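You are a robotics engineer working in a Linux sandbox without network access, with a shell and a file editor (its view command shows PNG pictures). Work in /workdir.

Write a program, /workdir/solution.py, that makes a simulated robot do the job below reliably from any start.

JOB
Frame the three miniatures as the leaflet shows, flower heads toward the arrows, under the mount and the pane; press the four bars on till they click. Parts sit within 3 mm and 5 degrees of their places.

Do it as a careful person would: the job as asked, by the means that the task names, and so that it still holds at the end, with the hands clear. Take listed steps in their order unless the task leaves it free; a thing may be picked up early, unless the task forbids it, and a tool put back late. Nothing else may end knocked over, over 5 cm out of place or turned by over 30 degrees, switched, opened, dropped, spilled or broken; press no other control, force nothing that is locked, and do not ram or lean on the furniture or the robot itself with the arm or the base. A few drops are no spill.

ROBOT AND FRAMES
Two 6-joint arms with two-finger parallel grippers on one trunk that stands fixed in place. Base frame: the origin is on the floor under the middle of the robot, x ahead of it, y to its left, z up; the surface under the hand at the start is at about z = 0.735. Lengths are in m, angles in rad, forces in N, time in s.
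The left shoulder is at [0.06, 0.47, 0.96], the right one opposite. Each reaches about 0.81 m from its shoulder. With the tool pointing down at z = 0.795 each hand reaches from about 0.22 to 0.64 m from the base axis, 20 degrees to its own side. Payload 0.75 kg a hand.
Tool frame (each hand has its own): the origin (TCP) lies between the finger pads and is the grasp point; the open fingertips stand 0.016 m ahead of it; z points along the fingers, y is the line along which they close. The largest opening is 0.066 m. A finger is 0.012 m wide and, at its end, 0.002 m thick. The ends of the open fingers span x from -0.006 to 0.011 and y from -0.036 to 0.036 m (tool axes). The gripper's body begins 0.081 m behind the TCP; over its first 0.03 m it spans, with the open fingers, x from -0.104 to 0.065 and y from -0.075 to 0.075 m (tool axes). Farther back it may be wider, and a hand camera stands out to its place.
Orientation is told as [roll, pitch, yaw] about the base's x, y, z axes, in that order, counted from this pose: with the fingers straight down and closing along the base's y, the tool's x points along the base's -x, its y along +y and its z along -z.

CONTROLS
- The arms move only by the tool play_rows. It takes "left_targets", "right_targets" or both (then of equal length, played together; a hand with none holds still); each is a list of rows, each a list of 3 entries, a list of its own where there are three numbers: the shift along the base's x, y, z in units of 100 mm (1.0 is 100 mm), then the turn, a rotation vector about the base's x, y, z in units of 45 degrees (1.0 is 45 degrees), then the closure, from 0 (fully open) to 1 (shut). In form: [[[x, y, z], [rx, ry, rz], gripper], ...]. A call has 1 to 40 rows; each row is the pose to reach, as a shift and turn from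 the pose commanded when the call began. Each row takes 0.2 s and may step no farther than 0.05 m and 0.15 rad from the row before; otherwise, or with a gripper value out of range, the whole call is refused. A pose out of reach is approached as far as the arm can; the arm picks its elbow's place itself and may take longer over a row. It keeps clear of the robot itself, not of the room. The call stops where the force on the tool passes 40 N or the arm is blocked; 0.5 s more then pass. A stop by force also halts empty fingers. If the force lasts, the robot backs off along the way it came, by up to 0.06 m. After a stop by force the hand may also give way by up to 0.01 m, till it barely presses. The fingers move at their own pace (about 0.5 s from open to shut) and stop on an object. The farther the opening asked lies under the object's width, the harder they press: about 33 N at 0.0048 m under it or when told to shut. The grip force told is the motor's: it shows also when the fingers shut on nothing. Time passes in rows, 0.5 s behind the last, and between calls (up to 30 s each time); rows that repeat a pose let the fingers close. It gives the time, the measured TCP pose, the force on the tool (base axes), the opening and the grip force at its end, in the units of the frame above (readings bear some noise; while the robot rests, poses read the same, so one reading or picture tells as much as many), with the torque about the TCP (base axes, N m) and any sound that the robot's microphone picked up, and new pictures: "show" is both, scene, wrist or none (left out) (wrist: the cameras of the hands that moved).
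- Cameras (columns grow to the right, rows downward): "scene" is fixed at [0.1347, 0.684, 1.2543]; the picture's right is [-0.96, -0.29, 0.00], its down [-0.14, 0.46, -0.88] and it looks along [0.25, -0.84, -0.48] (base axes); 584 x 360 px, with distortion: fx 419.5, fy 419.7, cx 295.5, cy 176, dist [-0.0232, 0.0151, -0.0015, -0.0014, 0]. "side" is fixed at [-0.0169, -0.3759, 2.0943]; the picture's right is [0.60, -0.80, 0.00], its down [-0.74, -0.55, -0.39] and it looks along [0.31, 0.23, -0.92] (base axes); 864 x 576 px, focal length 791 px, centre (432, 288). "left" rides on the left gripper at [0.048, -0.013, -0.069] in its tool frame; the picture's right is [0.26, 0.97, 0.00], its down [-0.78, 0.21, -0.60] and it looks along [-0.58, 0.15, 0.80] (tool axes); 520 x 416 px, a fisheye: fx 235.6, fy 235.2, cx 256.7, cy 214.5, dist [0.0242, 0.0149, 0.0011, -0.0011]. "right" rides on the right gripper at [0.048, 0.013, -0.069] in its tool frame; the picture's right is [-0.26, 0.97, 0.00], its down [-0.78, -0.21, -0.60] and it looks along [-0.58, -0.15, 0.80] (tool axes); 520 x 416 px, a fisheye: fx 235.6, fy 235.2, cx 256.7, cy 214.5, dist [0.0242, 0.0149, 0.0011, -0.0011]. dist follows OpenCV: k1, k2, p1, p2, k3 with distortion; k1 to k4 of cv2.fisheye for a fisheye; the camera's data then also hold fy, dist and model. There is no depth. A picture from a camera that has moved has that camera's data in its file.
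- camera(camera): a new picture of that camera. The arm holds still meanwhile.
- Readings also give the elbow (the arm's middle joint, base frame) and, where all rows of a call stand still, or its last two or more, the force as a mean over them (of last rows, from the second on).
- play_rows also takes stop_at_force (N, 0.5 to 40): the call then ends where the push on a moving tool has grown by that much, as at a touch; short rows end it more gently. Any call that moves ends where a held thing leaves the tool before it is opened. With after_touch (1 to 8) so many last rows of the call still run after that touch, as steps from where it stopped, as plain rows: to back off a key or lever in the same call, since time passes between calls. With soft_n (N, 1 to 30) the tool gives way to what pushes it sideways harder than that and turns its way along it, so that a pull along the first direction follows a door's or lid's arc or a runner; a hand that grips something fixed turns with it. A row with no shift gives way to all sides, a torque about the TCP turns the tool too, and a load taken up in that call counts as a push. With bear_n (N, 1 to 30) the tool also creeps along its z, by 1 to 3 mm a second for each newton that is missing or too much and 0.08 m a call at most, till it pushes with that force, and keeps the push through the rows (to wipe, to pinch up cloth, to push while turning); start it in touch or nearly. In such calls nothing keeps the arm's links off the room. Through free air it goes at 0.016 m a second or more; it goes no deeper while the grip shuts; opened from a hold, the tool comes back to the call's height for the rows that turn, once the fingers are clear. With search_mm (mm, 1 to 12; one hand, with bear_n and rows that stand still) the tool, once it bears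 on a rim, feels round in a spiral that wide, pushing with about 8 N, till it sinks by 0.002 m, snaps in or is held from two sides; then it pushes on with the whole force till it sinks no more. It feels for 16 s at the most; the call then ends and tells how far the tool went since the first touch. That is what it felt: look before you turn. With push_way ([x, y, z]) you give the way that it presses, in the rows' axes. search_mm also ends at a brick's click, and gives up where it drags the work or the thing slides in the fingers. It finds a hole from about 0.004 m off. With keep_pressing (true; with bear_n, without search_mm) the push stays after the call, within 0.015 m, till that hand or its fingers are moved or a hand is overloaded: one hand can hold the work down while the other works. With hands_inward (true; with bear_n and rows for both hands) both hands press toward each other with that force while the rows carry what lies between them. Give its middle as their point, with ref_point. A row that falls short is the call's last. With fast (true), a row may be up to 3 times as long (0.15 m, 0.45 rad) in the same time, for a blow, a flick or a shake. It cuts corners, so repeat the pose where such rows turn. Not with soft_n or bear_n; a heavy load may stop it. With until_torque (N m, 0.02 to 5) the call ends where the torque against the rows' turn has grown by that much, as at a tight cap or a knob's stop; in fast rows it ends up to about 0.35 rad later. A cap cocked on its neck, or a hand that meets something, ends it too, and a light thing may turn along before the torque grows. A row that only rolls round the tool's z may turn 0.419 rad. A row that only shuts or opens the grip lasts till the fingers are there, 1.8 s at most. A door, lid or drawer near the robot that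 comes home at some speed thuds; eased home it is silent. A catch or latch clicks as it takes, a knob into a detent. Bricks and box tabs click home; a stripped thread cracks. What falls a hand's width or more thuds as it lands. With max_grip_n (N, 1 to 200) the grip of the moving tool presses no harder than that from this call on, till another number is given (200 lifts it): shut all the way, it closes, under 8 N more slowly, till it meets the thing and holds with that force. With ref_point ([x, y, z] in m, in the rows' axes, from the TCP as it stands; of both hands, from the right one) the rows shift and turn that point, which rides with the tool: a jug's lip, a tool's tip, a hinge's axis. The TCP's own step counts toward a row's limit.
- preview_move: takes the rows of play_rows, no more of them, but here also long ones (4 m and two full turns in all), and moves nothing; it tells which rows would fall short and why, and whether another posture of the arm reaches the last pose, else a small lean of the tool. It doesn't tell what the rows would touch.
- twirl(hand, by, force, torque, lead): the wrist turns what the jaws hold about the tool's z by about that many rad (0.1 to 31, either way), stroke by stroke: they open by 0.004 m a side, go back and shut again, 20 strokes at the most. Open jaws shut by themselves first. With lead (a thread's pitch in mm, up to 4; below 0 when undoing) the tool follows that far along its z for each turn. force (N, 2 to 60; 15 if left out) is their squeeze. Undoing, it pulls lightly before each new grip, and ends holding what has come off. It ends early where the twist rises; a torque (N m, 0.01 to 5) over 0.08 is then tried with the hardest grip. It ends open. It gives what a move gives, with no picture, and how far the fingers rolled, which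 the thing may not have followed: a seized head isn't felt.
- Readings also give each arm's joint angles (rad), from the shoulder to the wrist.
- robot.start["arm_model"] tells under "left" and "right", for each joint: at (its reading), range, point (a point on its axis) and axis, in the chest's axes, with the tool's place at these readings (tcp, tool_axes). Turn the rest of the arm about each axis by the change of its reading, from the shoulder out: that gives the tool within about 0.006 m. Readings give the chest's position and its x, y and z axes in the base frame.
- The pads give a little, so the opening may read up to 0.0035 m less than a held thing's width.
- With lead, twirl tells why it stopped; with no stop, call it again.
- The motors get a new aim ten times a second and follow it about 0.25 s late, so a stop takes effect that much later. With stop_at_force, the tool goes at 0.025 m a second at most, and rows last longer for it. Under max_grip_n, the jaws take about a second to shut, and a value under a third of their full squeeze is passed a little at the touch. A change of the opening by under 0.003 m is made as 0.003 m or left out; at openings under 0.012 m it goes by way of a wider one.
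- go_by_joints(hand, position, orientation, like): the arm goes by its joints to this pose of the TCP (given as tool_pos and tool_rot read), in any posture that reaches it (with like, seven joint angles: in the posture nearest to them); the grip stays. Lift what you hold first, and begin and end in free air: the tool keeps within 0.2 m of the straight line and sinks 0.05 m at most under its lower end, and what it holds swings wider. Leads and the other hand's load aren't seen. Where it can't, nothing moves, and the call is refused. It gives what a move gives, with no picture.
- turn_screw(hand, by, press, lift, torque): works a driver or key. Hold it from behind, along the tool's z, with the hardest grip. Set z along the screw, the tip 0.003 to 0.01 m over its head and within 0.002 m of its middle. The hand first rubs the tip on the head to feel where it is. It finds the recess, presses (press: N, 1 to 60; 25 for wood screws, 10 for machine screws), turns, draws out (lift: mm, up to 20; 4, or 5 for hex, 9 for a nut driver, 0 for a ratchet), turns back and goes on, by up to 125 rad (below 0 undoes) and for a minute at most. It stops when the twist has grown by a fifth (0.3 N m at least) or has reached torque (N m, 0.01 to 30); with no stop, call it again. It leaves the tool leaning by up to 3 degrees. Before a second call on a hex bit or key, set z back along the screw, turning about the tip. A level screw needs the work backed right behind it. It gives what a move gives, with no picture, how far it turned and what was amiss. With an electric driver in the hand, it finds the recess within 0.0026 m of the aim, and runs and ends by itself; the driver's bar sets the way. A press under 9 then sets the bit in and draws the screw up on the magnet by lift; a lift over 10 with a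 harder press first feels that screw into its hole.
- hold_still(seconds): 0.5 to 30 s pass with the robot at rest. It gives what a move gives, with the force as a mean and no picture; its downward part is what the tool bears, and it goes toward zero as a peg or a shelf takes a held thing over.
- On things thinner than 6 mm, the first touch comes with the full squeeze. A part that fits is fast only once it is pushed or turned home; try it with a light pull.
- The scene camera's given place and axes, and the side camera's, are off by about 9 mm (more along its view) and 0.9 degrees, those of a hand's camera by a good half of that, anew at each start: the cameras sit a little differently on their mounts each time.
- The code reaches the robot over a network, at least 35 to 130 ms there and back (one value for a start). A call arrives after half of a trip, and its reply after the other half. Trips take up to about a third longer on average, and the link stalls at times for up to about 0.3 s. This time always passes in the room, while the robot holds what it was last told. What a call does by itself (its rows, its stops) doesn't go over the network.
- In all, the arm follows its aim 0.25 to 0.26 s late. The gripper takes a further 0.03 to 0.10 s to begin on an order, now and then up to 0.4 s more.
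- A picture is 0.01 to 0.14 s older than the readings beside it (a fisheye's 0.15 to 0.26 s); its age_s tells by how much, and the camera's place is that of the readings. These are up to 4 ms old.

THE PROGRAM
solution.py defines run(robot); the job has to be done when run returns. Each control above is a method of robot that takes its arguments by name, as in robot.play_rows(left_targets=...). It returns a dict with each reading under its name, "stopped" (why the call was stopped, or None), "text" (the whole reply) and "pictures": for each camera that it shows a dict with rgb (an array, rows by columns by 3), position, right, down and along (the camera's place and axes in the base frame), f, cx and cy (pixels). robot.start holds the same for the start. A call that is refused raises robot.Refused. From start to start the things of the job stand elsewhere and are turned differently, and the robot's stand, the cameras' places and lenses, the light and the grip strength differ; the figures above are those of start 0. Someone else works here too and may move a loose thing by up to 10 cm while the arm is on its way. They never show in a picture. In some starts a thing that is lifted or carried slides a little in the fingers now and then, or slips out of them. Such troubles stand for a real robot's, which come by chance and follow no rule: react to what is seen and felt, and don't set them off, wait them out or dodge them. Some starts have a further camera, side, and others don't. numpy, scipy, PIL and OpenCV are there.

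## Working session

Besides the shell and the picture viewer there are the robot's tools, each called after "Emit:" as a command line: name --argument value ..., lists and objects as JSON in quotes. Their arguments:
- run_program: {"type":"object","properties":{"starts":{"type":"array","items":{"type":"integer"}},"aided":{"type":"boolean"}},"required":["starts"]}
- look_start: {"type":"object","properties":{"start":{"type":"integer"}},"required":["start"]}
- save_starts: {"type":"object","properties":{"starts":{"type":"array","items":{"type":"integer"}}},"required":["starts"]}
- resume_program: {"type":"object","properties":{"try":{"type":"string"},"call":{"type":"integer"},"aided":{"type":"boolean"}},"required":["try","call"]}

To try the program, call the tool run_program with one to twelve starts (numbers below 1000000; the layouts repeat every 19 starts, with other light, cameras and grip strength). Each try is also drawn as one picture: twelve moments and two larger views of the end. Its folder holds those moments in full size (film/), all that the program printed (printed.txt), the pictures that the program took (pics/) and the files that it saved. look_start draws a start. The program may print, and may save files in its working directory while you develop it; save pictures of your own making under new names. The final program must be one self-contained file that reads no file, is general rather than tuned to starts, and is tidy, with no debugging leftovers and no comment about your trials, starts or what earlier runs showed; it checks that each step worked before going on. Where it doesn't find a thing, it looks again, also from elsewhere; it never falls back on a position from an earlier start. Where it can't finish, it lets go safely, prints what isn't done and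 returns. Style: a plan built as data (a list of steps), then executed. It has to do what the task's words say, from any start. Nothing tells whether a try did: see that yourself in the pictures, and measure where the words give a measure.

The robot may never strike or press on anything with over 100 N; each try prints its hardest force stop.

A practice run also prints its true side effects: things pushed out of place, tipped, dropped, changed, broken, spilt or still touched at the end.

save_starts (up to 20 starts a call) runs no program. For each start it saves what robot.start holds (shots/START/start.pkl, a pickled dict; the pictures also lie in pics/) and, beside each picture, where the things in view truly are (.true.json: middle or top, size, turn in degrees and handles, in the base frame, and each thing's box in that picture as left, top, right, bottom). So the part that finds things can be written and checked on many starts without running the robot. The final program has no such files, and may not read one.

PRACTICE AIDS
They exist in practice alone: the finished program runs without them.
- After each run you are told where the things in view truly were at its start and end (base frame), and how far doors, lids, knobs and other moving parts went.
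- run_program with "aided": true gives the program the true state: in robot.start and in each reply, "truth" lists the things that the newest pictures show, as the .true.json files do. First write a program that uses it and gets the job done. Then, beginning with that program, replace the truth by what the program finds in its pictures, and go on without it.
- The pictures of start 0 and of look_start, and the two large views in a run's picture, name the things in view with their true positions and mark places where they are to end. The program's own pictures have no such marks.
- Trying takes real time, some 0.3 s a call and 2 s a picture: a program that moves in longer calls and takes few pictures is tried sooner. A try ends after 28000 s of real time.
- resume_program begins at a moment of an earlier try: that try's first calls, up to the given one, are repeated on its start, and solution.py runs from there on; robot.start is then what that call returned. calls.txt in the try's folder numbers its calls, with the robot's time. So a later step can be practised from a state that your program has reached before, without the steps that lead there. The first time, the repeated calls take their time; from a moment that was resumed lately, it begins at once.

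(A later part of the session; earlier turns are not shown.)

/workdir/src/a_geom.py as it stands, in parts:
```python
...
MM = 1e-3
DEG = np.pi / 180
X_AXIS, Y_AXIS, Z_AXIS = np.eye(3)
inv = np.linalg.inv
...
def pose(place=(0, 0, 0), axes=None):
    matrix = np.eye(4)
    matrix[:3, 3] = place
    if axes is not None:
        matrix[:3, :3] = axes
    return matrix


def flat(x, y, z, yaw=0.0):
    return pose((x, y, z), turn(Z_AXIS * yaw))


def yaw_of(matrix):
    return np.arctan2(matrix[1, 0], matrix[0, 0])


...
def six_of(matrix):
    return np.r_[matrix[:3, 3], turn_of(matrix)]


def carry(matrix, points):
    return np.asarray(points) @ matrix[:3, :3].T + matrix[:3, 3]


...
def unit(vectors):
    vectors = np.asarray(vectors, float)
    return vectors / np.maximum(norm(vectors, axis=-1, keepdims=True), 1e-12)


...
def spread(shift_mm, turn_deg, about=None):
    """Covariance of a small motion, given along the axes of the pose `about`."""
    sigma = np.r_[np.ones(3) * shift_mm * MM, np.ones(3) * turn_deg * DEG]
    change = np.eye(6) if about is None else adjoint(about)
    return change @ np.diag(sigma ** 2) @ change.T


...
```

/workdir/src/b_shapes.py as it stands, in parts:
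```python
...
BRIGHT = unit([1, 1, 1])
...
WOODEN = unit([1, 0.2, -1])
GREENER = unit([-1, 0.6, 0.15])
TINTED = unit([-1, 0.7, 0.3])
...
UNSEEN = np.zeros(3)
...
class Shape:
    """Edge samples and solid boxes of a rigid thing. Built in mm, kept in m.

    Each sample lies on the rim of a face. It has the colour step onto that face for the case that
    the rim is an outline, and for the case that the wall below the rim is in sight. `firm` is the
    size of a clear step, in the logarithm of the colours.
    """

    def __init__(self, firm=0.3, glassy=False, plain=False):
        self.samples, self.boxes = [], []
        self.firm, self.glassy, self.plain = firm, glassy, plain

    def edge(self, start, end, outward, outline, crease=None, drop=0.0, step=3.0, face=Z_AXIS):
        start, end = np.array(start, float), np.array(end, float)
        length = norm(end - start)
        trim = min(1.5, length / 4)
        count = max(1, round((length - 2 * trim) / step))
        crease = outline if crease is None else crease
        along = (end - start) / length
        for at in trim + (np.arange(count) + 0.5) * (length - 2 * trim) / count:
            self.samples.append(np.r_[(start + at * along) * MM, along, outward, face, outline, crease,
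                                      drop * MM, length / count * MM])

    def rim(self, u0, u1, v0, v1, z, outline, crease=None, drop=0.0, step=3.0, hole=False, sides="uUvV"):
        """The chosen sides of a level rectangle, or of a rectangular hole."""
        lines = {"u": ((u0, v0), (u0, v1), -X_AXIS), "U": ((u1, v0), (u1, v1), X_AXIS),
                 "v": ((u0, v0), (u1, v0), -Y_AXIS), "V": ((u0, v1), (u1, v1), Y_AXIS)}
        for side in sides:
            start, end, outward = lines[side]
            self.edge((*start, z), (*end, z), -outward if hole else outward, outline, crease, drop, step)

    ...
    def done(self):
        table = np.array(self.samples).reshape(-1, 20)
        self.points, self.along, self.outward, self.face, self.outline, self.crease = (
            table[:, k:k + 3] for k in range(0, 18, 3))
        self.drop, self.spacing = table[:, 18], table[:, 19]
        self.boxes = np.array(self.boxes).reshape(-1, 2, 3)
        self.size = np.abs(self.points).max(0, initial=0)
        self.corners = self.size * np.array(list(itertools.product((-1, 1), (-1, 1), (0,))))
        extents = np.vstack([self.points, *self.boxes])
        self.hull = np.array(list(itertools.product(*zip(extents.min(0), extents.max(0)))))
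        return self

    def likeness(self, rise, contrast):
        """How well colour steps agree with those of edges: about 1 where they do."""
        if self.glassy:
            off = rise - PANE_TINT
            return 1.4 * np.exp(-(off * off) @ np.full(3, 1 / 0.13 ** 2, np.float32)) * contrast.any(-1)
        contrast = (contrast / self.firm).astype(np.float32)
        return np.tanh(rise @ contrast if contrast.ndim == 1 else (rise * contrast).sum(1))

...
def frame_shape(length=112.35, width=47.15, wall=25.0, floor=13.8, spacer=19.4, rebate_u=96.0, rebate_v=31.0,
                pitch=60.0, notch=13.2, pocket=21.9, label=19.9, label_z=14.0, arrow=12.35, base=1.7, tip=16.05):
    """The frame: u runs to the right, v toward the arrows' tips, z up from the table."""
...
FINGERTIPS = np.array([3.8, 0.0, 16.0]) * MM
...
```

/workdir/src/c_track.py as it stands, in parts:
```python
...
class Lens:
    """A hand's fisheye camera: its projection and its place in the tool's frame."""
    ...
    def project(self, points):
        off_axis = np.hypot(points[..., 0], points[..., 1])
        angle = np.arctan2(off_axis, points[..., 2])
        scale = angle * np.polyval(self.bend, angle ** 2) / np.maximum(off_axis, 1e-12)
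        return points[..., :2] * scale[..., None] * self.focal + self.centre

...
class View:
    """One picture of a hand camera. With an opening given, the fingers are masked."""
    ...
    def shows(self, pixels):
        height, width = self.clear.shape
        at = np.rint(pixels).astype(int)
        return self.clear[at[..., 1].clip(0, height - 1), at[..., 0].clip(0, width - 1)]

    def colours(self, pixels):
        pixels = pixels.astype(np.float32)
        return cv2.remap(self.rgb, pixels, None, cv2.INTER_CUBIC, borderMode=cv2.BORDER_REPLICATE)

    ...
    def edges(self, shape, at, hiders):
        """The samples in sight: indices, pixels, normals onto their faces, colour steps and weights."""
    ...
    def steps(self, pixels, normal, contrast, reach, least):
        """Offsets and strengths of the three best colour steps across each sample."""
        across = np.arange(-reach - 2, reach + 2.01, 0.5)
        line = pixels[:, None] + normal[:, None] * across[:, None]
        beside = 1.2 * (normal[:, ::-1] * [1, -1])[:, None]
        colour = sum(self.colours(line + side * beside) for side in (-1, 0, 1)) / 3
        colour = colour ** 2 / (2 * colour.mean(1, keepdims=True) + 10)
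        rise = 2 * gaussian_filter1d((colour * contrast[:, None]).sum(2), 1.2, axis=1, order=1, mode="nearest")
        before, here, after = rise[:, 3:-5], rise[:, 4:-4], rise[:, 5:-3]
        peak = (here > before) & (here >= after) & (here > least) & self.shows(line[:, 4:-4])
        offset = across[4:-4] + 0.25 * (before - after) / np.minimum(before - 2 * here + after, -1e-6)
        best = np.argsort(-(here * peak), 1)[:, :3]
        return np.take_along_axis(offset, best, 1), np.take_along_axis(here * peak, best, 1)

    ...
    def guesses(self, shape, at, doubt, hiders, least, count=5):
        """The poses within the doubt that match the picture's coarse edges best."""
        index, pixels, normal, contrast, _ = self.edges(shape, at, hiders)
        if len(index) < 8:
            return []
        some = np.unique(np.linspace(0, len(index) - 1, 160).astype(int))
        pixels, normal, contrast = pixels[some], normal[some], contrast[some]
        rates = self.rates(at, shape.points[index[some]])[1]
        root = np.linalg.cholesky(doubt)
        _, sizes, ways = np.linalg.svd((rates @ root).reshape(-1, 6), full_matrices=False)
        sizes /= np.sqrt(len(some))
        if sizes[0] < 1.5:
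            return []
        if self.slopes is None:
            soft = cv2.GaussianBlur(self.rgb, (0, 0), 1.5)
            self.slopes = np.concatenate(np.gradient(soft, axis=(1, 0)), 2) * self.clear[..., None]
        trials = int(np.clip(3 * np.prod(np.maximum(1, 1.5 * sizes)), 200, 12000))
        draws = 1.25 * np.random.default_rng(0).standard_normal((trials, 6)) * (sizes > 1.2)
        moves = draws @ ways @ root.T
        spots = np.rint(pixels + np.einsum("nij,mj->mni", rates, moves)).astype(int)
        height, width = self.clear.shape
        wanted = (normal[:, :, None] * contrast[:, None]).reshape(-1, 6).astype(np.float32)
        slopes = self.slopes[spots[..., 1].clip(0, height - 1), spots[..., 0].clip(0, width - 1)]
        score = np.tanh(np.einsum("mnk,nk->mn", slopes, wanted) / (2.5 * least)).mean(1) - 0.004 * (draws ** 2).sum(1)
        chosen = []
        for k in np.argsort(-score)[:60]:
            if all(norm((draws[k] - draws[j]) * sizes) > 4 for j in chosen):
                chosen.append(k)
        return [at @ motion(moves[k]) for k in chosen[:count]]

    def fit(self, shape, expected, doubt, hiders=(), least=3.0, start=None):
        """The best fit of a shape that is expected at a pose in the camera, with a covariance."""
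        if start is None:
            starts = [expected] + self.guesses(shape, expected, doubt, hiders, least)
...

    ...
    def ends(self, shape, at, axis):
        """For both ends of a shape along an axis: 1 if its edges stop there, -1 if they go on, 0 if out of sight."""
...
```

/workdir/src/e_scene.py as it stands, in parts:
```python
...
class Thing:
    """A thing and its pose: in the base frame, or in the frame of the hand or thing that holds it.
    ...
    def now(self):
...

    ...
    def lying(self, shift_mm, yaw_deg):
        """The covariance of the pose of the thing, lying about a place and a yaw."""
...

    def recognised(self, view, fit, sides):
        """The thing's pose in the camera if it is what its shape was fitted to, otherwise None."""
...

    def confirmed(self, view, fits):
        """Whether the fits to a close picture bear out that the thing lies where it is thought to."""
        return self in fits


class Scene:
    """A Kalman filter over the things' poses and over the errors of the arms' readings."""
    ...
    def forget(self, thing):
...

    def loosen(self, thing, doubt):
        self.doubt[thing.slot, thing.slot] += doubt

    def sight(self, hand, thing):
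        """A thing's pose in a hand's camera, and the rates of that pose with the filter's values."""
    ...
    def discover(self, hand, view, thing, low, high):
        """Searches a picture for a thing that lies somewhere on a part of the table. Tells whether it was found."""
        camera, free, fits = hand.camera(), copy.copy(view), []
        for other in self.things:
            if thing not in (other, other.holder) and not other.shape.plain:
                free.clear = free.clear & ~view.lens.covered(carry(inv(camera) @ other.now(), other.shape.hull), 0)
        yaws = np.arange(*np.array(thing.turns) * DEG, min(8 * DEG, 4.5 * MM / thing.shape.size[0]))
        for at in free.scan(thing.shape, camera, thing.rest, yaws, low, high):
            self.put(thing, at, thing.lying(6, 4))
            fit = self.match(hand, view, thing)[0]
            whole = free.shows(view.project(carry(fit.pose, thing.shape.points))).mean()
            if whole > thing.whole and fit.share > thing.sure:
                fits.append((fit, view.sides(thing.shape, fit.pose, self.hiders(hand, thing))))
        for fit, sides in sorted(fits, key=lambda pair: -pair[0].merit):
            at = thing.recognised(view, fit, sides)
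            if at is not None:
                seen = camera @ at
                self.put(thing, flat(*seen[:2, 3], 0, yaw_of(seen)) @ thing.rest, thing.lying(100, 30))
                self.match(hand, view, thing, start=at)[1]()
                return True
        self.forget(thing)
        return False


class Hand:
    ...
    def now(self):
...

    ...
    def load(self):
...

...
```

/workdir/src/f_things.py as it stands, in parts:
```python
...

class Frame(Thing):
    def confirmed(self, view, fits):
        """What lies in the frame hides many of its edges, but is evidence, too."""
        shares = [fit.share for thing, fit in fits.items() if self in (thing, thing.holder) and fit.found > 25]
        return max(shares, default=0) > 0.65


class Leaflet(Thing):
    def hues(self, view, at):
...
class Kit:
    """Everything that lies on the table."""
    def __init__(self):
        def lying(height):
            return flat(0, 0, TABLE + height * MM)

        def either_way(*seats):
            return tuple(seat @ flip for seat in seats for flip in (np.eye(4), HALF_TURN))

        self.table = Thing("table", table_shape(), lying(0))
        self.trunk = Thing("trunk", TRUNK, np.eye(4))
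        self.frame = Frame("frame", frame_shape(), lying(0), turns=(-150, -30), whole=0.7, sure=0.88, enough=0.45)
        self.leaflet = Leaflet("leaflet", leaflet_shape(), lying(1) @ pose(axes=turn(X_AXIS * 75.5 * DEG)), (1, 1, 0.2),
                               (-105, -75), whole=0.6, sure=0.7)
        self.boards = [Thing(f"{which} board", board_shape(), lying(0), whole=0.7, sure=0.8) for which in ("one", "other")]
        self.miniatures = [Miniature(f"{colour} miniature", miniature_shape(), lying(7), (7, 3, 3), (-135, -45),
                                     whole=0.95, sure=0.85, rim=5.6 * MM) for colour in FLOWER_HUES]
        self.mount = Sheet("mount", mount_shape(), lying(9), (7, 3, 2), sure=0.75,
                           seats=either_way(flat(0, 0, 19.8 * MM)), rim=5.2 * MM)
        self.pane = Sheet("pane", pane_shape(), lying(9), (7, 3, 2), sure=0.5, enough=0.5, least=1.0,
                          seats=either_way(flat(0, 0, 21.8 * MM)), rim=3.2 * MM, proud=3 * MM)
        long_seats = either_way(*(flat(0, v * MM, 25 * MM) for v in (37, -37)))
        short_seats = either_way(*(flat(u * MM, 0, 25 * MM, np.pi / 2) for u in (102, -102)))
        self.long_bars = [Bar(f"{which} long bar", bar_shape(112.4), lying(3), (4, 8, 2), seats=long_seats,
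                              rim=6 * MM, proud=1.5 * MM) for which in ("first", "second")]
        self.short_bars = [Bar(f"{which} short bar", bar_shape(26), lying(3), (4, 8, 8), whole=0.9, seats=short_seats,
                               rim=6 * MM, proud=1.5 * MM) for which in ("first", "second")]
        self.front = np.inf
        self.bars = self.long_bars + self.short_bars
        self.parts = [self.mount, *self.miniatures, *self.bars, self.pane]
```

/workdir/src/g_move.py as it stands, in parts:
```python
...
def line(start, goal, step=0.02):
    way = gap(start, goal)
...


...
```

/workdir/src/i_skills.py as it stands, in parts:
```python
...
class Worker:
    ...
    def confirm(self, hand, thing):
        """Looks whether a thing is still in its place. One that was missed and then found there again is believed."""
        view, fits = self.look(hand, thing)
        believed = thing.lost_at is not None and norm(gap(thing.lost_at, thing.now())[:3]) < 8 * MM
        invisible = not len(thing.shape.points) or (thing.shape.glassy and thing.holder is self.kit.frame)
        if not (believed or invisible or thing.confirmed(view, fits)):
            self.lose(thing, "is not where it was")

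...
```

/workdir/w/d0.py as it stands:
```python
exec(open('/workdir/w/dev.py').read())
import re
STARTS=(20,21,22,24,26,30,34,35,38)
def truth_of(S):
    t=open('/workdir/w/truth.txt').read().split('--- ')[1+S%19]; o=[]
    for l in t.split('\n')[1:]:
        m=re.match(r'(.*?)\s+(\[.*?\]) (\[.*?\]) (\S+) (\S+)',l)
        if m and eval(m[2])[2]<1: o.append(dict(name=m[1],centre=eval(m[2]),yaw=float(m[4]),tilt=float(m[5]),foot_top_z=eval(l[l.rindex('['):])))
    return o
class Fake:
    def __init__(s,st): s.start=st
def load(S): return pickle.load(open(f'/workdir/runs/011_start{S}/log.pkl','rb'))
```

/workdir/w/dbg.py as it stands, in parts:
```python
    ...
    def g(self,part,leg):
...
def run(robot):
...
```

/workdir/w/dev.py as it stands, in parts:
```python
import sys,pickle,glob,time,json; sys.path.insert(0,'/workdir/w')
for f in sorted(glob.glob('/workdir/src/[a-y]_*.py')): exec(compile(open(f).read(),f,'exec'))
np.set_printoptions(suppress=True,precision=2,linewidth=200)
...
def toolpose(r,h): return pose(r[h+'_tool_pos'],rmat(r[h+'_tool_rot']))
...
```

View /tmp/m.jpg

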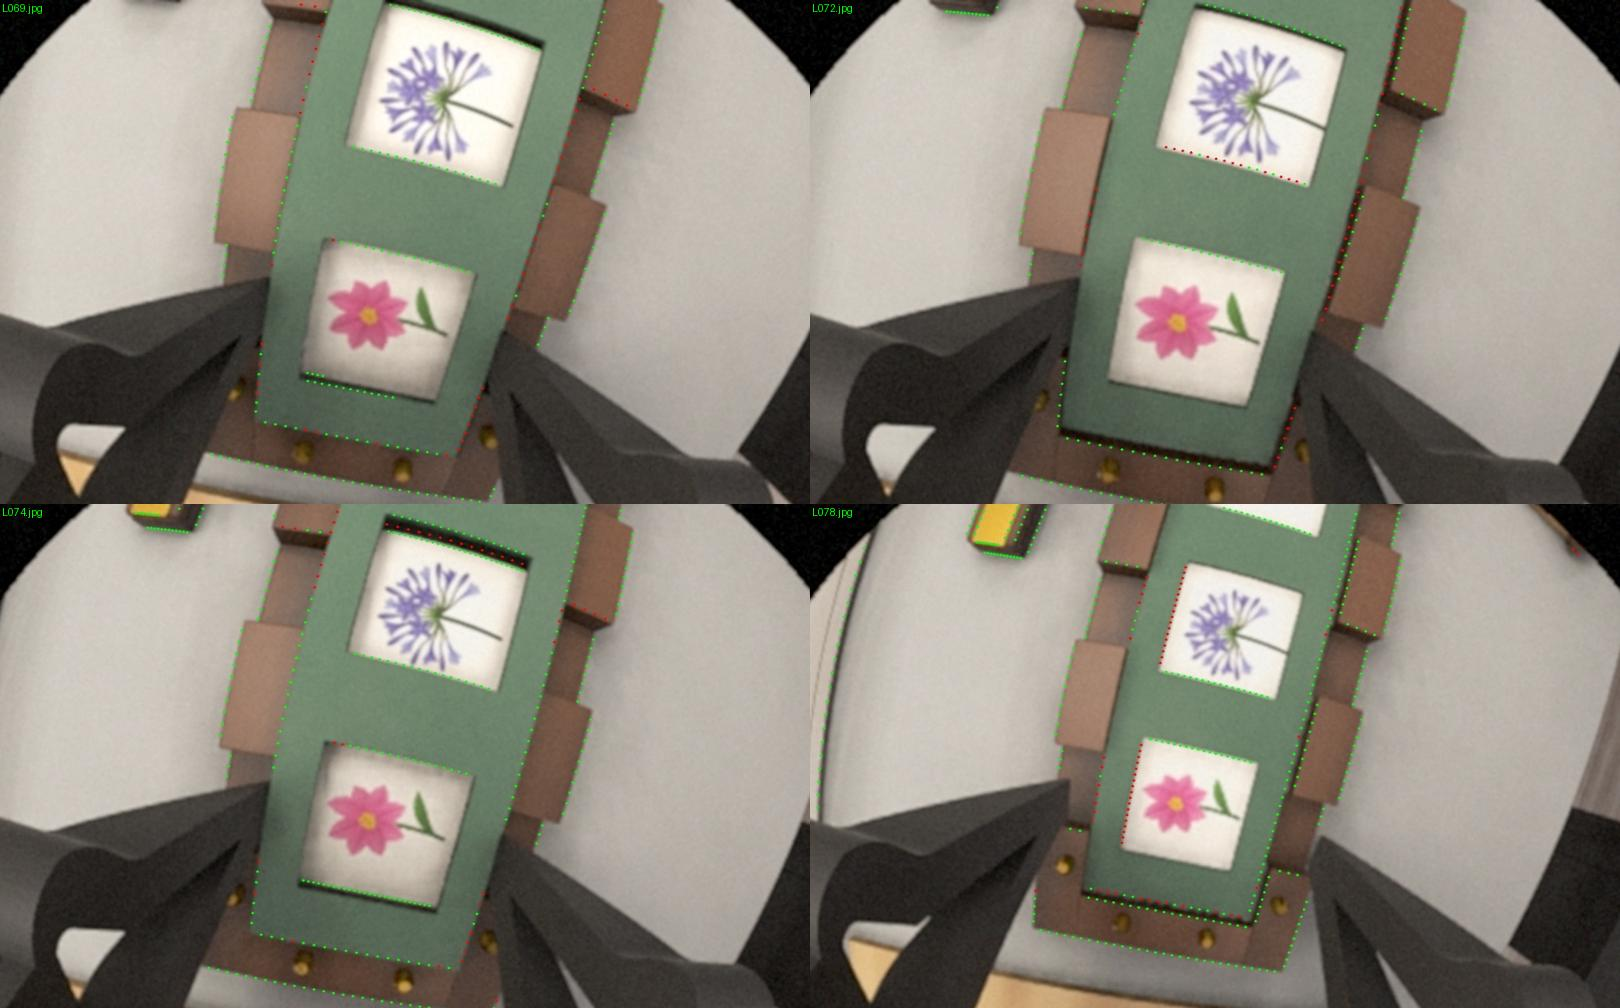

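```bash
cd /workdir
cat > w/lk.py <<'E'
from dev import *
_L={}
def lens_for(start,side):
    if (start,side) not in _L:
        st=pickle.load(open(f'/workdir/shots/{start}/start.pkl','rb'))
        _L[start,side]=Lens(st['pictures'][side],toolpose(st,side))
    return _L[start,side]
def look(run,n):
    d=pickle.load(open(f'/workdir/runs/{run}/L{n:03d}.pkl','rb'))
    if 'lens' in d:
        lens=Lens(dict(d['lens'],rgb=cv2.imdecode(d['rgb'],1)),np.eye(4))
    else: lens=lens_for(int(run.split('start')[1]),d['side'])
    if not np.allclose(lens.mount,d['mount']): lens.mount,lens.masks=d['mount'],{}
    d['view']=View(lens,cv2.imdecode(d['rgb'],1),d['opening']); return d
def allthings(kit): return {t.name:t for t in [kit.table,kit.trunk,kit.frame,kit.leaflet,*kit.boards,*kit.parts]}
def hiders(d,T,name): return [(T[n].shape,inv(d['camera'])@p) for n,(p,h) in d['things'].items() if n!=name and not(T[n].shape.glassy or T[n].shape.plain)]
E
cat > /tmp/t1.py <<'E'
import sys; sys.path.insert(0,'/workdir/w')
from lk import *
T=allthings(Kit())
def mshape(G,bottom,u=95.0, v=30.0, top=2.0, window=19.0, pitch=60.0):
    shape = Shape()
    for box,hole,step in [((-u,u,-v,v),False,3)]+[((m-window,m+window,-window,window),True,2) for m in(-pitch,0,pitch)]:
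        if bottom:
            shape.rim(*box,top,G,UNSEEN,hole=hole,step=step); shape.rim(*box,0,UNSEEN,G,hole=hole,step=step)
        else: shape.rim(*box,top,G,BRIGHT,top,hole=hole,step=step)
    shape.boxes=list(T['mount'].shape.boxes); return shape.done()
D={n:look('012_start1',n) for n in [60,62,64,65,66,67,68,69,70,72,74,75,77,78]}
held=inv(D[66]['tool'])@D[66]['things']['mount'][0]
for G,b in (([-1,.6,.15],0),([-1,.6,.15],1),([-1,.85,.1],1),([-1,1,0],1),([-1,1,0],0),([-.8,1,-.2],1)):
    sh=mshape(unit(G),b); print(G,b)
    for n,d in D.items():
        at=inv(d['camera'])@(d['tool']@held if 66<=n<=77 else d['things']['mount'][0])
        doubt=spread([4,.3,4],[1,8,1],inv(held)@pose(FINGERTIPS)) if 66<=n<=77 else spread(1,.7)
        f=d['view'].fit(sh,at,doubt,hiders(d,T,'mount'),least=2)
        e=six_of(inv(at)@f.pose); print('  %d:%d/%.2f/%.2f(%.1f,%.1f,%.1f|%.1f)'%(n,f.found,f.share,f.error,*e[:3]*1e3,e[4]/DEG),end='\n' if n in(66,72) else '')
    print()
E
export OMP_NUM_THREADS=1 OPENBLAS_NUM_THREADS=1; ls shots | head -30 | tr '\n' ' '; python3 /tmp/t1.py
```

```text
0 1 10 11 12 13 14 15 16 17 18 19 2 3 4 5 6 7 8 9 [-1, 0.6, 0.15] 0
  60:180/0.85/0.30(0.0,-0.0,0.2|0.1)  62:118/0.87/0.13(-0.0,-0.0,-0.0|-0.0)  64:111/0.86/0.14(0.1,-0.1,0.3|-0.1)  65:102/0.85/0.19(-0.1,0.0,-0.0|-0.0)  66:120/1.00/0.18(-0.0,0.0,0.0|-0.1)
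  67:108/0.90/0.33(-0.1,-0.2,0.8|-0.7)  68:112/0.93/0.35(-0.1,0.1,-0.8|-0.0)  69:102/0.76/0.35(-0.1,0.2,1.8|-1.6)  70:71/0.57/0.25(-0.2,0.1,0.2|1.8)  72:90/0.69/0.40(-0.4,-0.2,-3.4|7.5)
  74:121/0.85/0.36(-0.7,0.2,-7.2|6.7)  75:67/0.70/0.27(-0.7,-0.3,-6.6|6.9)  77:90/0.77/0.26(-0.6,0.5,-6.1|5.4)  78:108/0.66/0.31(0.0,0.1,-0.1|-0.1)
[-1, 0.6, 0.15] 1
  60:208/0.88/0.33(0.1,0.0,-0.0|0.2)  62:190/0.79/0.36(0.0,-0.0,-0.2|-0.0)  64:186/0.81/0.36(0.1,-0.1,0.1|-0.1)  65:173/0.78/0.35(-0.0,0.0,-0.1|-0.0)  66:223/1.00/0.26(-0.0,0.0,-0.4|0.1)
  67:161/0.72/0.37(-0.1,-0.0,-0.2|-0.0)  68:162/0.72/0.38(-0.1,-0.1,-1.1|0.2)  69:149/0.66/0.40(0.0,-0.1,-1.0|-0.6)  70:125/0.78/0.25(-0.1,-0.1,1.1|-1.6)  72:134/0.69/0.36(-0.7,-0.0,-5.7|9.0)
  74:173/0.75/0.42(-0.7,-0.2,-8.3|7.4)  75:163/0.89/0.30(-0.6,-0.1,-8.0|6.8)  77:80/0.78/0.31(-0.7,0.1,-7.1|6.1)  78:108/0.82/0.32(0.0,0.1,-0.1|-0.1)
[-1, 0.85, 0.1] 1
  60:236/1.00/0.33(0.2,0.0,0.2|0.1)  62:213/0.88/0.33(0.0,-0.0,-0.1|0.0)  64:202/0.88/0.34(0.1,-0.1,0.3|-0.1)  65:195/0.87/0.37(-0.0,0.0,-0.0|0.0)  66:222/0.99/0.27(-0.0,0.0,-0.3|0.1)
  67:170/0.76/0.44(-0.1,-0.3,1.1|-0.8)  68:159/0.71/0.35(-0.1,-0.0,-0.7|0.0)  69:185/0.82/0.34(-0.1,-0.1,-0.7|-0.0)  70:147/0.98/0.27(-0.1,-0.1,1.1|-1.6)  72:169/0.99/0.36(-0.6,0.0,-5.6|4.6)
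  74:191/0.83/0.37(-0.7,-0.1,-7.8|7.3)  75:182/0.99/0.30(-0.6,-0.1,-8.0|6.9)  77:102/0.99/0.28(-0.8,-0.0,-7.1|6.4)  78:132/1.00/0.32(0.1,-0.2,-0.1|-0.2)
[-1, 1, 0] 1
  60:236/1.00/0.32(0.2,0.0,0.3|0.1)  62:209/0.87/0.34(0.0,-0.0,0.0|-0.0)  64:196/0.85/0.35(0.1,-0.1,0.3|-0.1)  65:187/0.84/0.38(-0.0,0.0,0.0|0.0)  66:221/0.99/0.29(-0.0,0.0,-0.3|0.1)
  67:165/0.74/0.43(-0.0,-0.3,1.2|-0.8)  68:153/0.68/0.38(-0.1,-0.0,-0.7|0.0)  69:189/0.84/0.36(-0.0,-0.0,-0.7|0.0)  70:150/0.99/0.31(-0.1,-0.1,1.0|-1.6)  72:172/0.99/0.35(-0.6,0.0,-5.4|4.5)
  74:192/0.83/0.38(-0.7,-0.1,-7.8|7.4)  75:180/0.98/0.32(-0.6,-0.1,-8.0|7.0)  77:102/0.99/0.29(-0.8,-0.1,-7.1|6.5)  78:132/1.00/0.34(0.1,-0.2,-0.0|-0.2)
[-1, 1, 0] 0
  60:184/0.87/0.29(0.1,-0.0,0.3|0.1)  62:134/1.00/0.19(0.0,-0.0,0.0|-0.0)  64:129/1.00/0.23(0.1,-0.1,0.3|-0.1)  65:119/0.99/0.26(-0.0,0.0,0.1|0.0)  66:120/1.00/0.20(-0.0,0.0,0.1|-0.0)
  67:115/0.96/0.32(-0.0,-0.0,-0.5|0.2)  68:121/1.00/0.31(-0.1,-0.0,-0.7|0.0)  69:120/1.00/0.37(-0.0,0.0,-0.6|0.0)  70:94/0.96/0.40(-0.2,-0.1,0.8|-0.9)  72:115/1.00/0.34(-0.3,0.2,-4.8|4.2)
  74:142/1.00/0.31(-0.6,0.0,-7.5|7.1)  75:91/0.96/0.35(-0.6,-0.2,-7.1|6.5)  77:112/0.93/0.24(-0.7,0.4,-5.9|5.7)  78:132/0.81/0.34(0.1,-0.2,-0.0|-0.2)
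[-0.8, 1, -0.2] 1
  60:236/1.00/0.33(0.2,0.0,0.3|0.1)  62:209/0.87/0.35(0.0,-0.0,0.0|-0.0)  64:190/0.83/0.36(0.2,-0.1,0.4|-0.1)  65:185/0.83/0.39(-0.0,0.0,0.1|0.0)  66:221/0.99/0.31(-0.0,0.0,-0.2|0.1)
  67:162/0.73/0.41(-0.0,-0.3,1.2|-0.8)  68:152/0.68/0.39(-0.1,0.0,-0.7|0.0)  69:184/0.82/0.35(-0.0,-0.0,-0.6|0.0)  70:150/0.97/0.32(-0.0,-0.1,1.0|-1.6)  72:171/0.99/0.35(-0.6,0.0,-5.4|4.5)
  74:189/0.82/0.39(-0.7,-0.0,-7.8|7.4)  75:176/0.96/0.32(-0.6,-0.1,-8.0|7.1)  77:102/0.99/0.31(-0.8,-0.1,-7.1|6.6)  78:133/1.00/0.35(0.1,-0.2,-0.0|-0.2)
```

```bash
cd /workdir; cat w/f6.py; cat > /tmp/t2.py <<'E'
import sys; sys.path.insert(0,'/workdir/w')
from lk import *
T=allthings(Kit())
for n in [106,108,110,112,113,114,115,116,118,123,125,128,129,130,131,132,138]:
    d=look('012_start1',n); v=d['view']; s='L%d '%n
    for name in('first long bar','second long bar'):
        p,h=d['things'][name]
        if h is None: continue
        sh=T[name].shape; hid=hiders(d,T,name)
        f=v.fit(sh,inv(d['camera'])@p,spread(1.5,1),hid)
        idx,px,nn,c,w=v.edges(sh,f.pose,hid)
        if len(idx)<20: continue
        o,st=v.steps(px,nn,c,2,3.0); ok=((np.abs(o)<.8)&(st>0)).any(1)
        z=np.round(sh.points[idx,2]*1e3,1); walled=(c==sh.crease[idx]).all(1)&(c!=sh.outline[idx]).any(1)
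        groups={'gold':z==13.2,'bot':z==0,'topO':(z==12.6)&~walled,'topC':(z==12.6)&walled}
        rel=inv(d['things']['frame'][0])@d['camera']@f.pose
        s+=' | %s %s '%(name[:1],h[:1])+' '.join('%s %d/%d'%(k,ok[g].sum(),g.sum()) for k,g in groups.items())+' '+str((rel[:3,3]*1e3).round(1))+' roll %.1f'%(np.arcsin(rel[2,1])/DEG)
    print(s)
E
export OMP_NUM_THREADS=1 OPENBLAS_NUM_THREADS=1; python3 /tmp/t2.py
```

```text
exec(open('/workdir/w/d0.py').read())
KEY=dict(frame='triple',leaflet='leaflet',board='board',mount='mount',pane='pane',long='long',short='short',pink='pink',purple='purple',yellow='yellow')
def err(th,at,T):
    k=next(v for k,v in KEY.items() if k in th.name); c=at[:3,3] if k!='leaflet' else at[:3,3]+[.062,0,0]
    t=min((t for t in T if k in t['name'] and (k=='board' or 'board' not in t['name'])),key=lambda t:norm(c[:2]-t['centre'][:2]))
    y=yaw_of(at)/DEG-t['yaw']-90*(k=='short'); m=360 if k in('triple','pink','purple','yellow') else 180
    return (c[:2]-t['centre'][:2])*1e3,(y+m/2)%m-m/2
nm=lambda th: ''.join(w[:(1 if w in('first','second','one','other') else 5)] for w in th.name.split()[:2] if w!='miniature')
for S in [int(a) for a in sys.argv[1:]] or STARTS:
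    st,log=load(S); T=truth_of(S); sc=Scene(); H={s:Hand(Fake(st),sc,s) for s in('left','right')}; K=Kit(); L=K.things; t0=time.time(); s='== %d'%S; hs=[]
    for i in (4,0,3,1,2,5,7,6,8,9):
        side,rep,pic=log[i]; h=H[side]; h.arm.take(rep); v=h.view_of(pic); s+=' |%d'%i
        for th in list(sc.things):
            fit,acc=sc.match(h,v,th)
            if fit.share>.55 and fit.found>=10: acc()
            elif fit.found>=10: s+=' !%s:%.2f'%(nm(th),fit.share)
        c=h.camera()[:3,3]; miss=set()
        for th in L:
            kind=th.name.split(' ',1)[-1] if 'mini' not in th.name else th.name
            if i>7 or (th is not K.frame and K.frame not in sc.things) or th in sc.things or kind in miss: continue
            if sc.discover(h,v,th,np.array([.18 if th is not K.leaflet else K.frame.now()[0,3],c[1]-.35]),np.array([.8,c[1]+.35])): e=err(th,th.now(),T); s+=' %s%s'%('' if norm(e[0])<45 and abs(e[1])<8 else 'FALSE-',nm(th))
            else: miss.add(kind)
    e0=err(L[0],L[0].now(),T)[0]
    print(s,'  %.0fs'%(time.time()-t0),*(('%s(%.0f,%.0f,%.1f z%.0f)'%(nm(th),*err(th,th.now(),T)[0]-e0,err(th,th.now(),T)[1],(th.now()[2,3]-TABLE)*1e3) if norm(err(th,th.now(),T)[0]-e0)>7 else '') if th in sc.things else 'NO-'+nm(th) for th in L))
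L106  | f h gold 120/128 bot 0/0 topO 87/101 topC 0/0 [ -0.3 -36.   71.6] roll -0.2
L108  | f h gold 118/128 bot 0/0 topO 86/100 topC 0/0 [ -0.1 -37.6  34. ] roll -0.0
L110  | f h gold 119/128 bot 0/0 topO 82/101 topC 0/0 [ -0.1 -35.6  31.2] roll 0.5
L112  | f f gold 132/139 bot 0/0 topO 61/132 topC 0/0 [  0.  -37.7  26.7] roll -1.0
L113  | f f gold 69/69 bot 24/38 topO 33/34 topC 0/0 [  0.  -37.7  26.1] roll -1.3
L114  | f f gold 57/57 bot 31/32 topO 32/32 topC 0/0 [  0.  -38.1  25.4] roll -2.6
L115  | f f gold 68/68 bot 27/37 topO 32/33 topC 0/0 [  0.  -37.4  25.2] roll -0.7
L116  | f f gold 3/5 bot 0/0 topO 19/21 topC 0/0 [ -0.  -37.   25.2] roll -0.0
L118 
L123  | f f gold 92/97 bot 40/49 topO 49/49 topC 46/47 [  0.  -37.1  24.8] roll 1.0 | s h gold 87/96 bot 33/33 topO 33/41 topC 0/0 [ 1.7 35.2 66.7] roll 2.0
L125  | f f gold 53/73 bot 21/40 topO 37/37 topC 36/36 [ -0.  -37.1  24.4] roll 0.7 | s h gold 89/96 bot 34/35 topO 24/41 topC 0/0 [ 0.8 36.8 32.6] roll 1.0
L128  | f f gold 71/89 bot 45/48 topO 45/45 topC 43/44 [ -0.  -37.2  24.4] roll 1.1 | s f gold 109/109 bot 33/40 topO 3/53 topC 0/0 [ 0.7 37.1 26.4] roll -0.3
L129  | f f gold 73/75 bot 24/29 topO 35/35 topC 32/34 [ -0.5 -36.6  24.8] roll 0.7 | s f gold 85/85 bot 1/50 topO 3/35 topC 0/47 [ 0.2 37.4 26.1] roll -0.2
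L130  | f f gold 69/77 bot 25/29 topO 35/36 topC 34/35 [ -0.1 -36.5  24.7] roll 0.7 | s f gold 28/77 bot 16/16 topO 2/34 topC 36/40 [ 0.4 36.2 23.5] roll 0.3
L131  | f f gold 72/73 bot 26/27 topO 33/34 topC 30/32 [ -0.3 -36.4  24.8] roll 0.6 | s f gold 70/70 bot 0/21 topO 3/31 topC 0/32 [ 0.  37.7 25. ] roll 0.2
L132  | f f gold 67/67 bot 0/8 topO 16/30 topC 31/31 [ -0.3 -36.6  24.3] roll -0.1 | s f gold 51/58 bot 5/25 topO 25/25 topC 27/27 [ 0.1 36.7 24.6] roll -0.2
L138  | f f gold 44/44 bot 0/8 topO 15/18 topC 17/20 [ -0.2 -36.7  24.3] roll -0.2 | s f gold 14/21 bot 0/9 topO 5/5 topC 9/9 [ 0.1 36.8 24.8] roll -0.3
```

```bash
cd /workdir; cat > /tmp/t3.py <<'E'
import sys; sys.path.insert(0,'/workdir/w')
from lk import *
T=allthings(Kit()); ims=[]
for n,u in [(115,60),(123,20),(125,0),(128,0),(129,-70),(131,-70),(132,60)]:
    d=look('012_start1',n); v=d['view']; at=inv(d['camera'])@d['things']['frame'][0]; eye=inv(at)[:3,3]*1e3
    # unwrap on plane z=38.2
    uu,vv=np.meshgrid(np.arange(-20,20,.2)+u,np.arange(65,-65,-.2)); P=np.stack([uu,vv,uu*0+38.2],-1)*1e-3
    im=v.colours(v.project(carry(at,P))).clip(0,255); im=(255*(im/255)**.6).astype(np.uint8)[...,::-1].copy()
    for vb in(-37,37):
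        for dv,z,c in((-10.2,37.6,(0,0,255)),(10.2,37.6,(0,0,255)),(-6.4,38.2,(0,255,0)),(6.4,38.2,(0,255,0)),(-10.2,25,(255,0,0)),(10.2,25,(255,0,0))):
            y=eye[1]+(vb+dv-eye[1])*(eye[2]-38.2)/(eye[2]-z); r=int((65-y)/.2); cv2.line(im,(0,r),(25 if z>30 else 45,r),c,1)
    cv2.putText(im,'L%d v%.0f z%.0f'%(n,eye[1],eye[2]),(3,325),0,.55,(255,255,255),2); ims.append(im)
cv2.imwrite('/tmp/m.jpg',np.hstack(ims))
E
export OMP_NUM_THREADS=1 OPENBLAS_NUM_THREADS=1; python3 /tmp/t3.py
```

```text
(no output)
```

View /tmp/m.jpg

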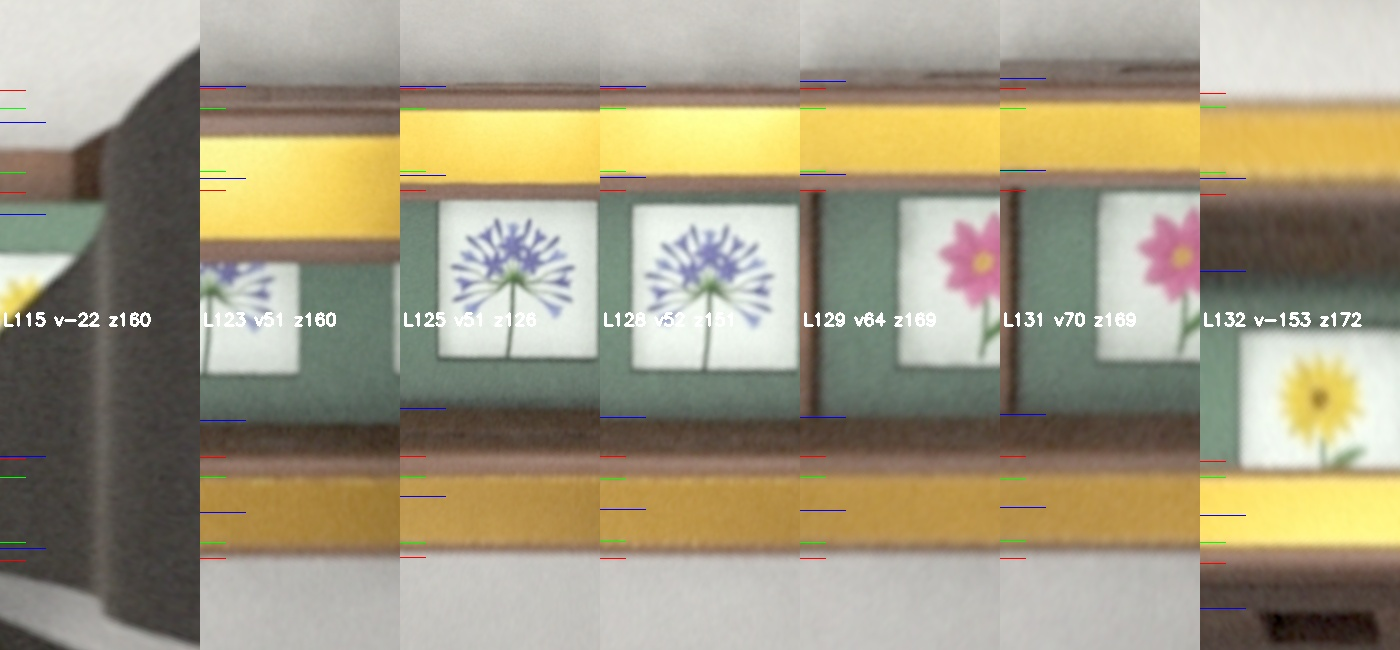

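```bash
cd /workdir; for d in runs/011_* runs/012_*; do echo $d $(stat -c %y $d/printed.txt | cut -c12-19) $(ls -tr --time-style=full-iso -l $d | sed -n 2p | awk '{print $7}' | cut -c1-8) $(tail -1 $d/calls.txt | cut -c1-60); done; tail -3 runs/012_start1/printed.txt; cat w/d0.py; du -sh runs; df -h /workdir | tail -1
```

```text
runs/011_start20 22:39:20 00:00:00 29 45.5 s preview_move
runs/011_start21 22:38:59 00:00:00 23 43.3 s play_rows
runs/011_start22 22:38:02 00:00:00 23 41.9 s play_rows
runs/011_start24 22:38:27 00:00:00 23 42.9 s play_rows
runs/011_start26 22:38:35 00:00:00 23 45.0 s play_rows
runs/011_start29 22:38:05 00:00:00
runs/011_start30 22:38:50 00:00:00 23 41.8 s play_rows
runs/011_start34 22:38:27 00:00:00 23 46.0 s play_rows
runs/011_start35 22:38:02 00:00:00 23 43.3 s play_rows
runs/011_start38 22:38:02 00:00:00 23 42.8 s play_rows
runs/012_start1 00:19:27 00:00:00 638 904.9 s play_rows
 L226 t=899 c637 n0 fshort:115/1.00 flong!:25/0.18(5.2mm,2.9d) slong!:11/0.22(3.7mm,1.9d) oboard:37/1.00 oboard:38/1.00 sshort:15/0.75  part [-0.2  0.2 -0.3] [ 0.4  0.  -0.2] F [ 0.3 -1.1 -8. ] w 28.3
Not done: find the frame; lay the first short bar in; press the first short bar on; lay the second short bar in; press the second short bar on
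robot time 905 real 1206 cpu 264 looks 226
exec(open('/workdir/w/dev.py').read())
import re
STARTS=(20,21,22,24,26,30,34,35,38)
def truth_of(S):
    t=open('/workdir/w/truth.txt').read().split('--- ')[1+S%19]; o=[]
    for l in t.split('\n')[1:]:
        m=re.match(r'(.*?)\s+(\[.*?\]) (\[.*?\]) (\S+) (\S+)',l)
        if m and eval(m[2])[2]<1: o.append(dict(name=m[1],centre=eval(m[2]),yaw=float(m[4]),tilt=float(m[5]),foot_top_z=eval(l[l.rindex('['):])))
    return o
class Fake:
    def __init__(s,st): s.start=st
def load(S): return pickle.load(open(f'/workdir/runs/011_start{S}/log.pkl','rb'))
817M	runs
/dev/vda        252G  2.6G   79G   4% /tail: cannot open 'runs/011_start29/calls.txt' for reading: No such file or directory
```

```bash
cd /workdir; mkdir -p w/old2; cp src/*.py w/old2/; cat > /tmp/ed.py <<'E'
import sys
def ed(f,*pairs):
    p='/workdir/src/'+f+'.py' if '/' not in f else f; s=open(p).read()
    for a,b in zip(pairs[::2],pairs[1::2]):
        if s.count(a)!=1: print('!!',f,s.count(a),'matches:',a[:70]); continue
        s=s.replace(a,b)
    open(p,'w').write(s)
E
cp /tmp/ed.py w/ed.py; cat > /tmp/e1.py <<'E'
import sys; sys.path.insert(0,'/workdir/w')
from ed import ed
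ed('b_shapes',
'GREENER = unit([-1, 0.6, 0.15])','GREENER = unit([-1, 0.95, 0])',
'''    Each sample lies on the rim of a face. It has the colour step onto that face for the case that
    the rim is an outline, and for the case that the wall below the rim is in sight. `firm` is the
    size of a clear step, in the logarithm of the colours.
''','''    Each sample lies on the rim of a face. It has the colour step onto that face for the case that
    the rim is an outline, and for the case that the wall below the rim is in sight. `firm` is the
    size of a clear step, in the logarithm of the colours, and the steps are kept divided by it.
''',
'''            self.samples.append(np.r_[(start + at * along) * MM, along, outward, face, outline, crease,
                                      drop * MM, length / count * MM])''',
'''            self.samples.append(np.r_[(start + at * along) * MM, along, outward, face, outline / self.firm,
                                      crease / self.firm, drop * MM, length / count * MM])''',
'''        table = np.array(self.samples).reshape(-1, 20)
        self.points, self.along, self.outward, self.face, self.outline, self.crease = (
            table[:, k:k + 3] for k in range(0, 18, 3))
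        self.drop, self.spacing = table[:, 18], table[:, 19]
''','''        self.samples = np.array(self.samples).reshape(-1, 20)
        self.points, self.along, self.outward, self.face, self.outline, self.crease = (
            self.samples[:, k:k + 3] for k in range(0, 18, 3))
        self.drop, self.spacing = self.samples[:, 18], self.samples[:, 19]
''',
'''    def likeness(self, rise, contrast):''','''    def topped(self, other, at):
        """This shape with another one lying squarely on it: less the edges that it covers, and with its upper ones."""
        upper = other.samples[other.points[:, 2] == other.size[2]]
        upper[:, :12] = (upper[:, :12].reshape(-1, 3) @ at[:3, :3].T).reshape(-1, 12)
        upper[:, :3] += at[:3, 3]
        boxes = np.sort(carry(at, other.boxes), 1)
        beyond = np.maximum(boxes[:, 0] - self.points[:, None], self.points[:, None] - boxes[:, 1])[..., :2]
        covered = (beyond < MM).all(2).any(1) & (self.points[:, 2] < boxes[:, 1, 2].max() - MM)
        shape = Shape()
        shape.samples, shape.boxes = np.vstack([self.samples[~covered], upper]), np.vstack([self.boxes, boxes])
        return shape.done()

    def likeness(self, rise, contrast):''',
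'''        contrast = (contrast / self.firm).astype(np.float32)
''','''        contrast = contrast.astype(np.float32)
''',
'''    shape = Shape()
    shape.rim(-u, u, -v, v, top, GREENER, BRIGHT, top)''','''    shape = Shape(firm=0.2)
    shape.rim(-u, u, -v, v, top, GREENER, BRIGHT, top)''')
ed('c_track',
'(colour * contrast[:, None]).sum(2)','(colour * unit(contrast)[:, None]).sum(2)',
'wanted = (normal[:, :, None] * contrast[:, None])','wanted = (normal[:, :, None] * unit(contrast)[:, None])')
ed('e_scene',
'''    def confirmed(self, view, fits):
        """Whether the fits to a close picture bear out that the thing lies where it is thought to."""
        return self in fits
''','''    def confirmed(self, view, fit):
        """Whether the fit to a close picture bears out that the thing lies where it is thought to."""
        return True
''',
'''    def loosen(self, thing, doubt):''','''    def unite(self, part):
        """Makes a thing one with the thing that it lies in."""
        if not part.shape.glassy:
            part.holder.shape = part.holder.shape.topped(part.shape, flat(*part.pose[:3, 3], yaw_of(part.pose)))
        self.forget(part)

    def loosen(self, thing, doubt):''',
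'''            if thing not in (other, other.holder) and not other.shape.plain:
                free.clear = free.clear & ~view.lens.covered(carry(inv(camera) @ other.now(), other.shape.hull), 0)
''','''            if thing not in (other, other.holder) and len(other.shape.points) and other.shape.plain <= thing.shape.plain:
                hull = carry(inv(camera) @ other.now(), other.shape.hull)
                free.clear = free.clear & ~view.lens.covered(hull, 4 * other.shape.plain)
''')
ed('f_things',
'''class Frame(Thing):
    def confirmed(self, view, fits):
        """What lies in the frame hides many of its edges, but is evidence, too."""
        shares = [fit.share for thing, fit in fits.items() if self in (thing, thing.holder) and fit.found > 25]
        return max(shares, default=0) > 0.65


''','',
'''    def confirmed(self, view, fits):
        return self in fits and min(view.ends(self.shape, fits[self].pose, X_AXIS)) >= 0
''','''    def confirmed(self, view, fit):
        return self.holder is not None or min(view.ends(self.shape, fit.pose, X_AXIS)) >= 0
''',
'''    def confirmed(self, view, fits):
        if self not in fits or not view.shows(view.project(carry(fits[self].pose, 0.8 * self.shape.hull))).all():
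            return self in fits
        at = self.recognised(view, fits[self], np.ones(5))
        return at is not None and np.allclose(at, fits[self].pose)
''','''    def confirmed(self, view, fit):
        if not view.shows(view.project(carry(fit.pose, 0.8 * self.shape.hull))).all():
            return True
        at = self.recognised(view, fit, np.ones(5))
        return at is not None and np.allclose(at, fit.pose)
''',
'''self.frame = Frame("frame", frame_shape(), lying(0), turns=(-150, -30), whole=0.7, sure=0.88, enough=0.45)''',
'''self.frame = Thing("frame", frame_shape(), lying(0), turns=(-150, -30), whole=0.7, sure=0.85, enough=0.6)''')
ed('i_skills',
'''        if not (believed or invisible or thing.confirmed(view, fits)):''','''        if not (believed or invisible or (thing in fits and thing.confirmed(view, fits[thing]))):''')
E
python3 /tmp/e1.py; grep -n "knows(kit.parts)\|find(kit.parts\|kit.parts" src/*.py
```

```text
src/h_plan.py:60:    others = [other for other in kit.parts if other in scene.besides(part)]
src/j_job.py:47:        self.find(kit.parts, kit.boards)
src/j_job.py:50:            if self.knows([board]) and not any(part.seated for part in kit.parts):
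src/j_job.py:184:        Step("find the parts", framer.find_parts, lambda: framer.knows(kit.parts), 3),
```

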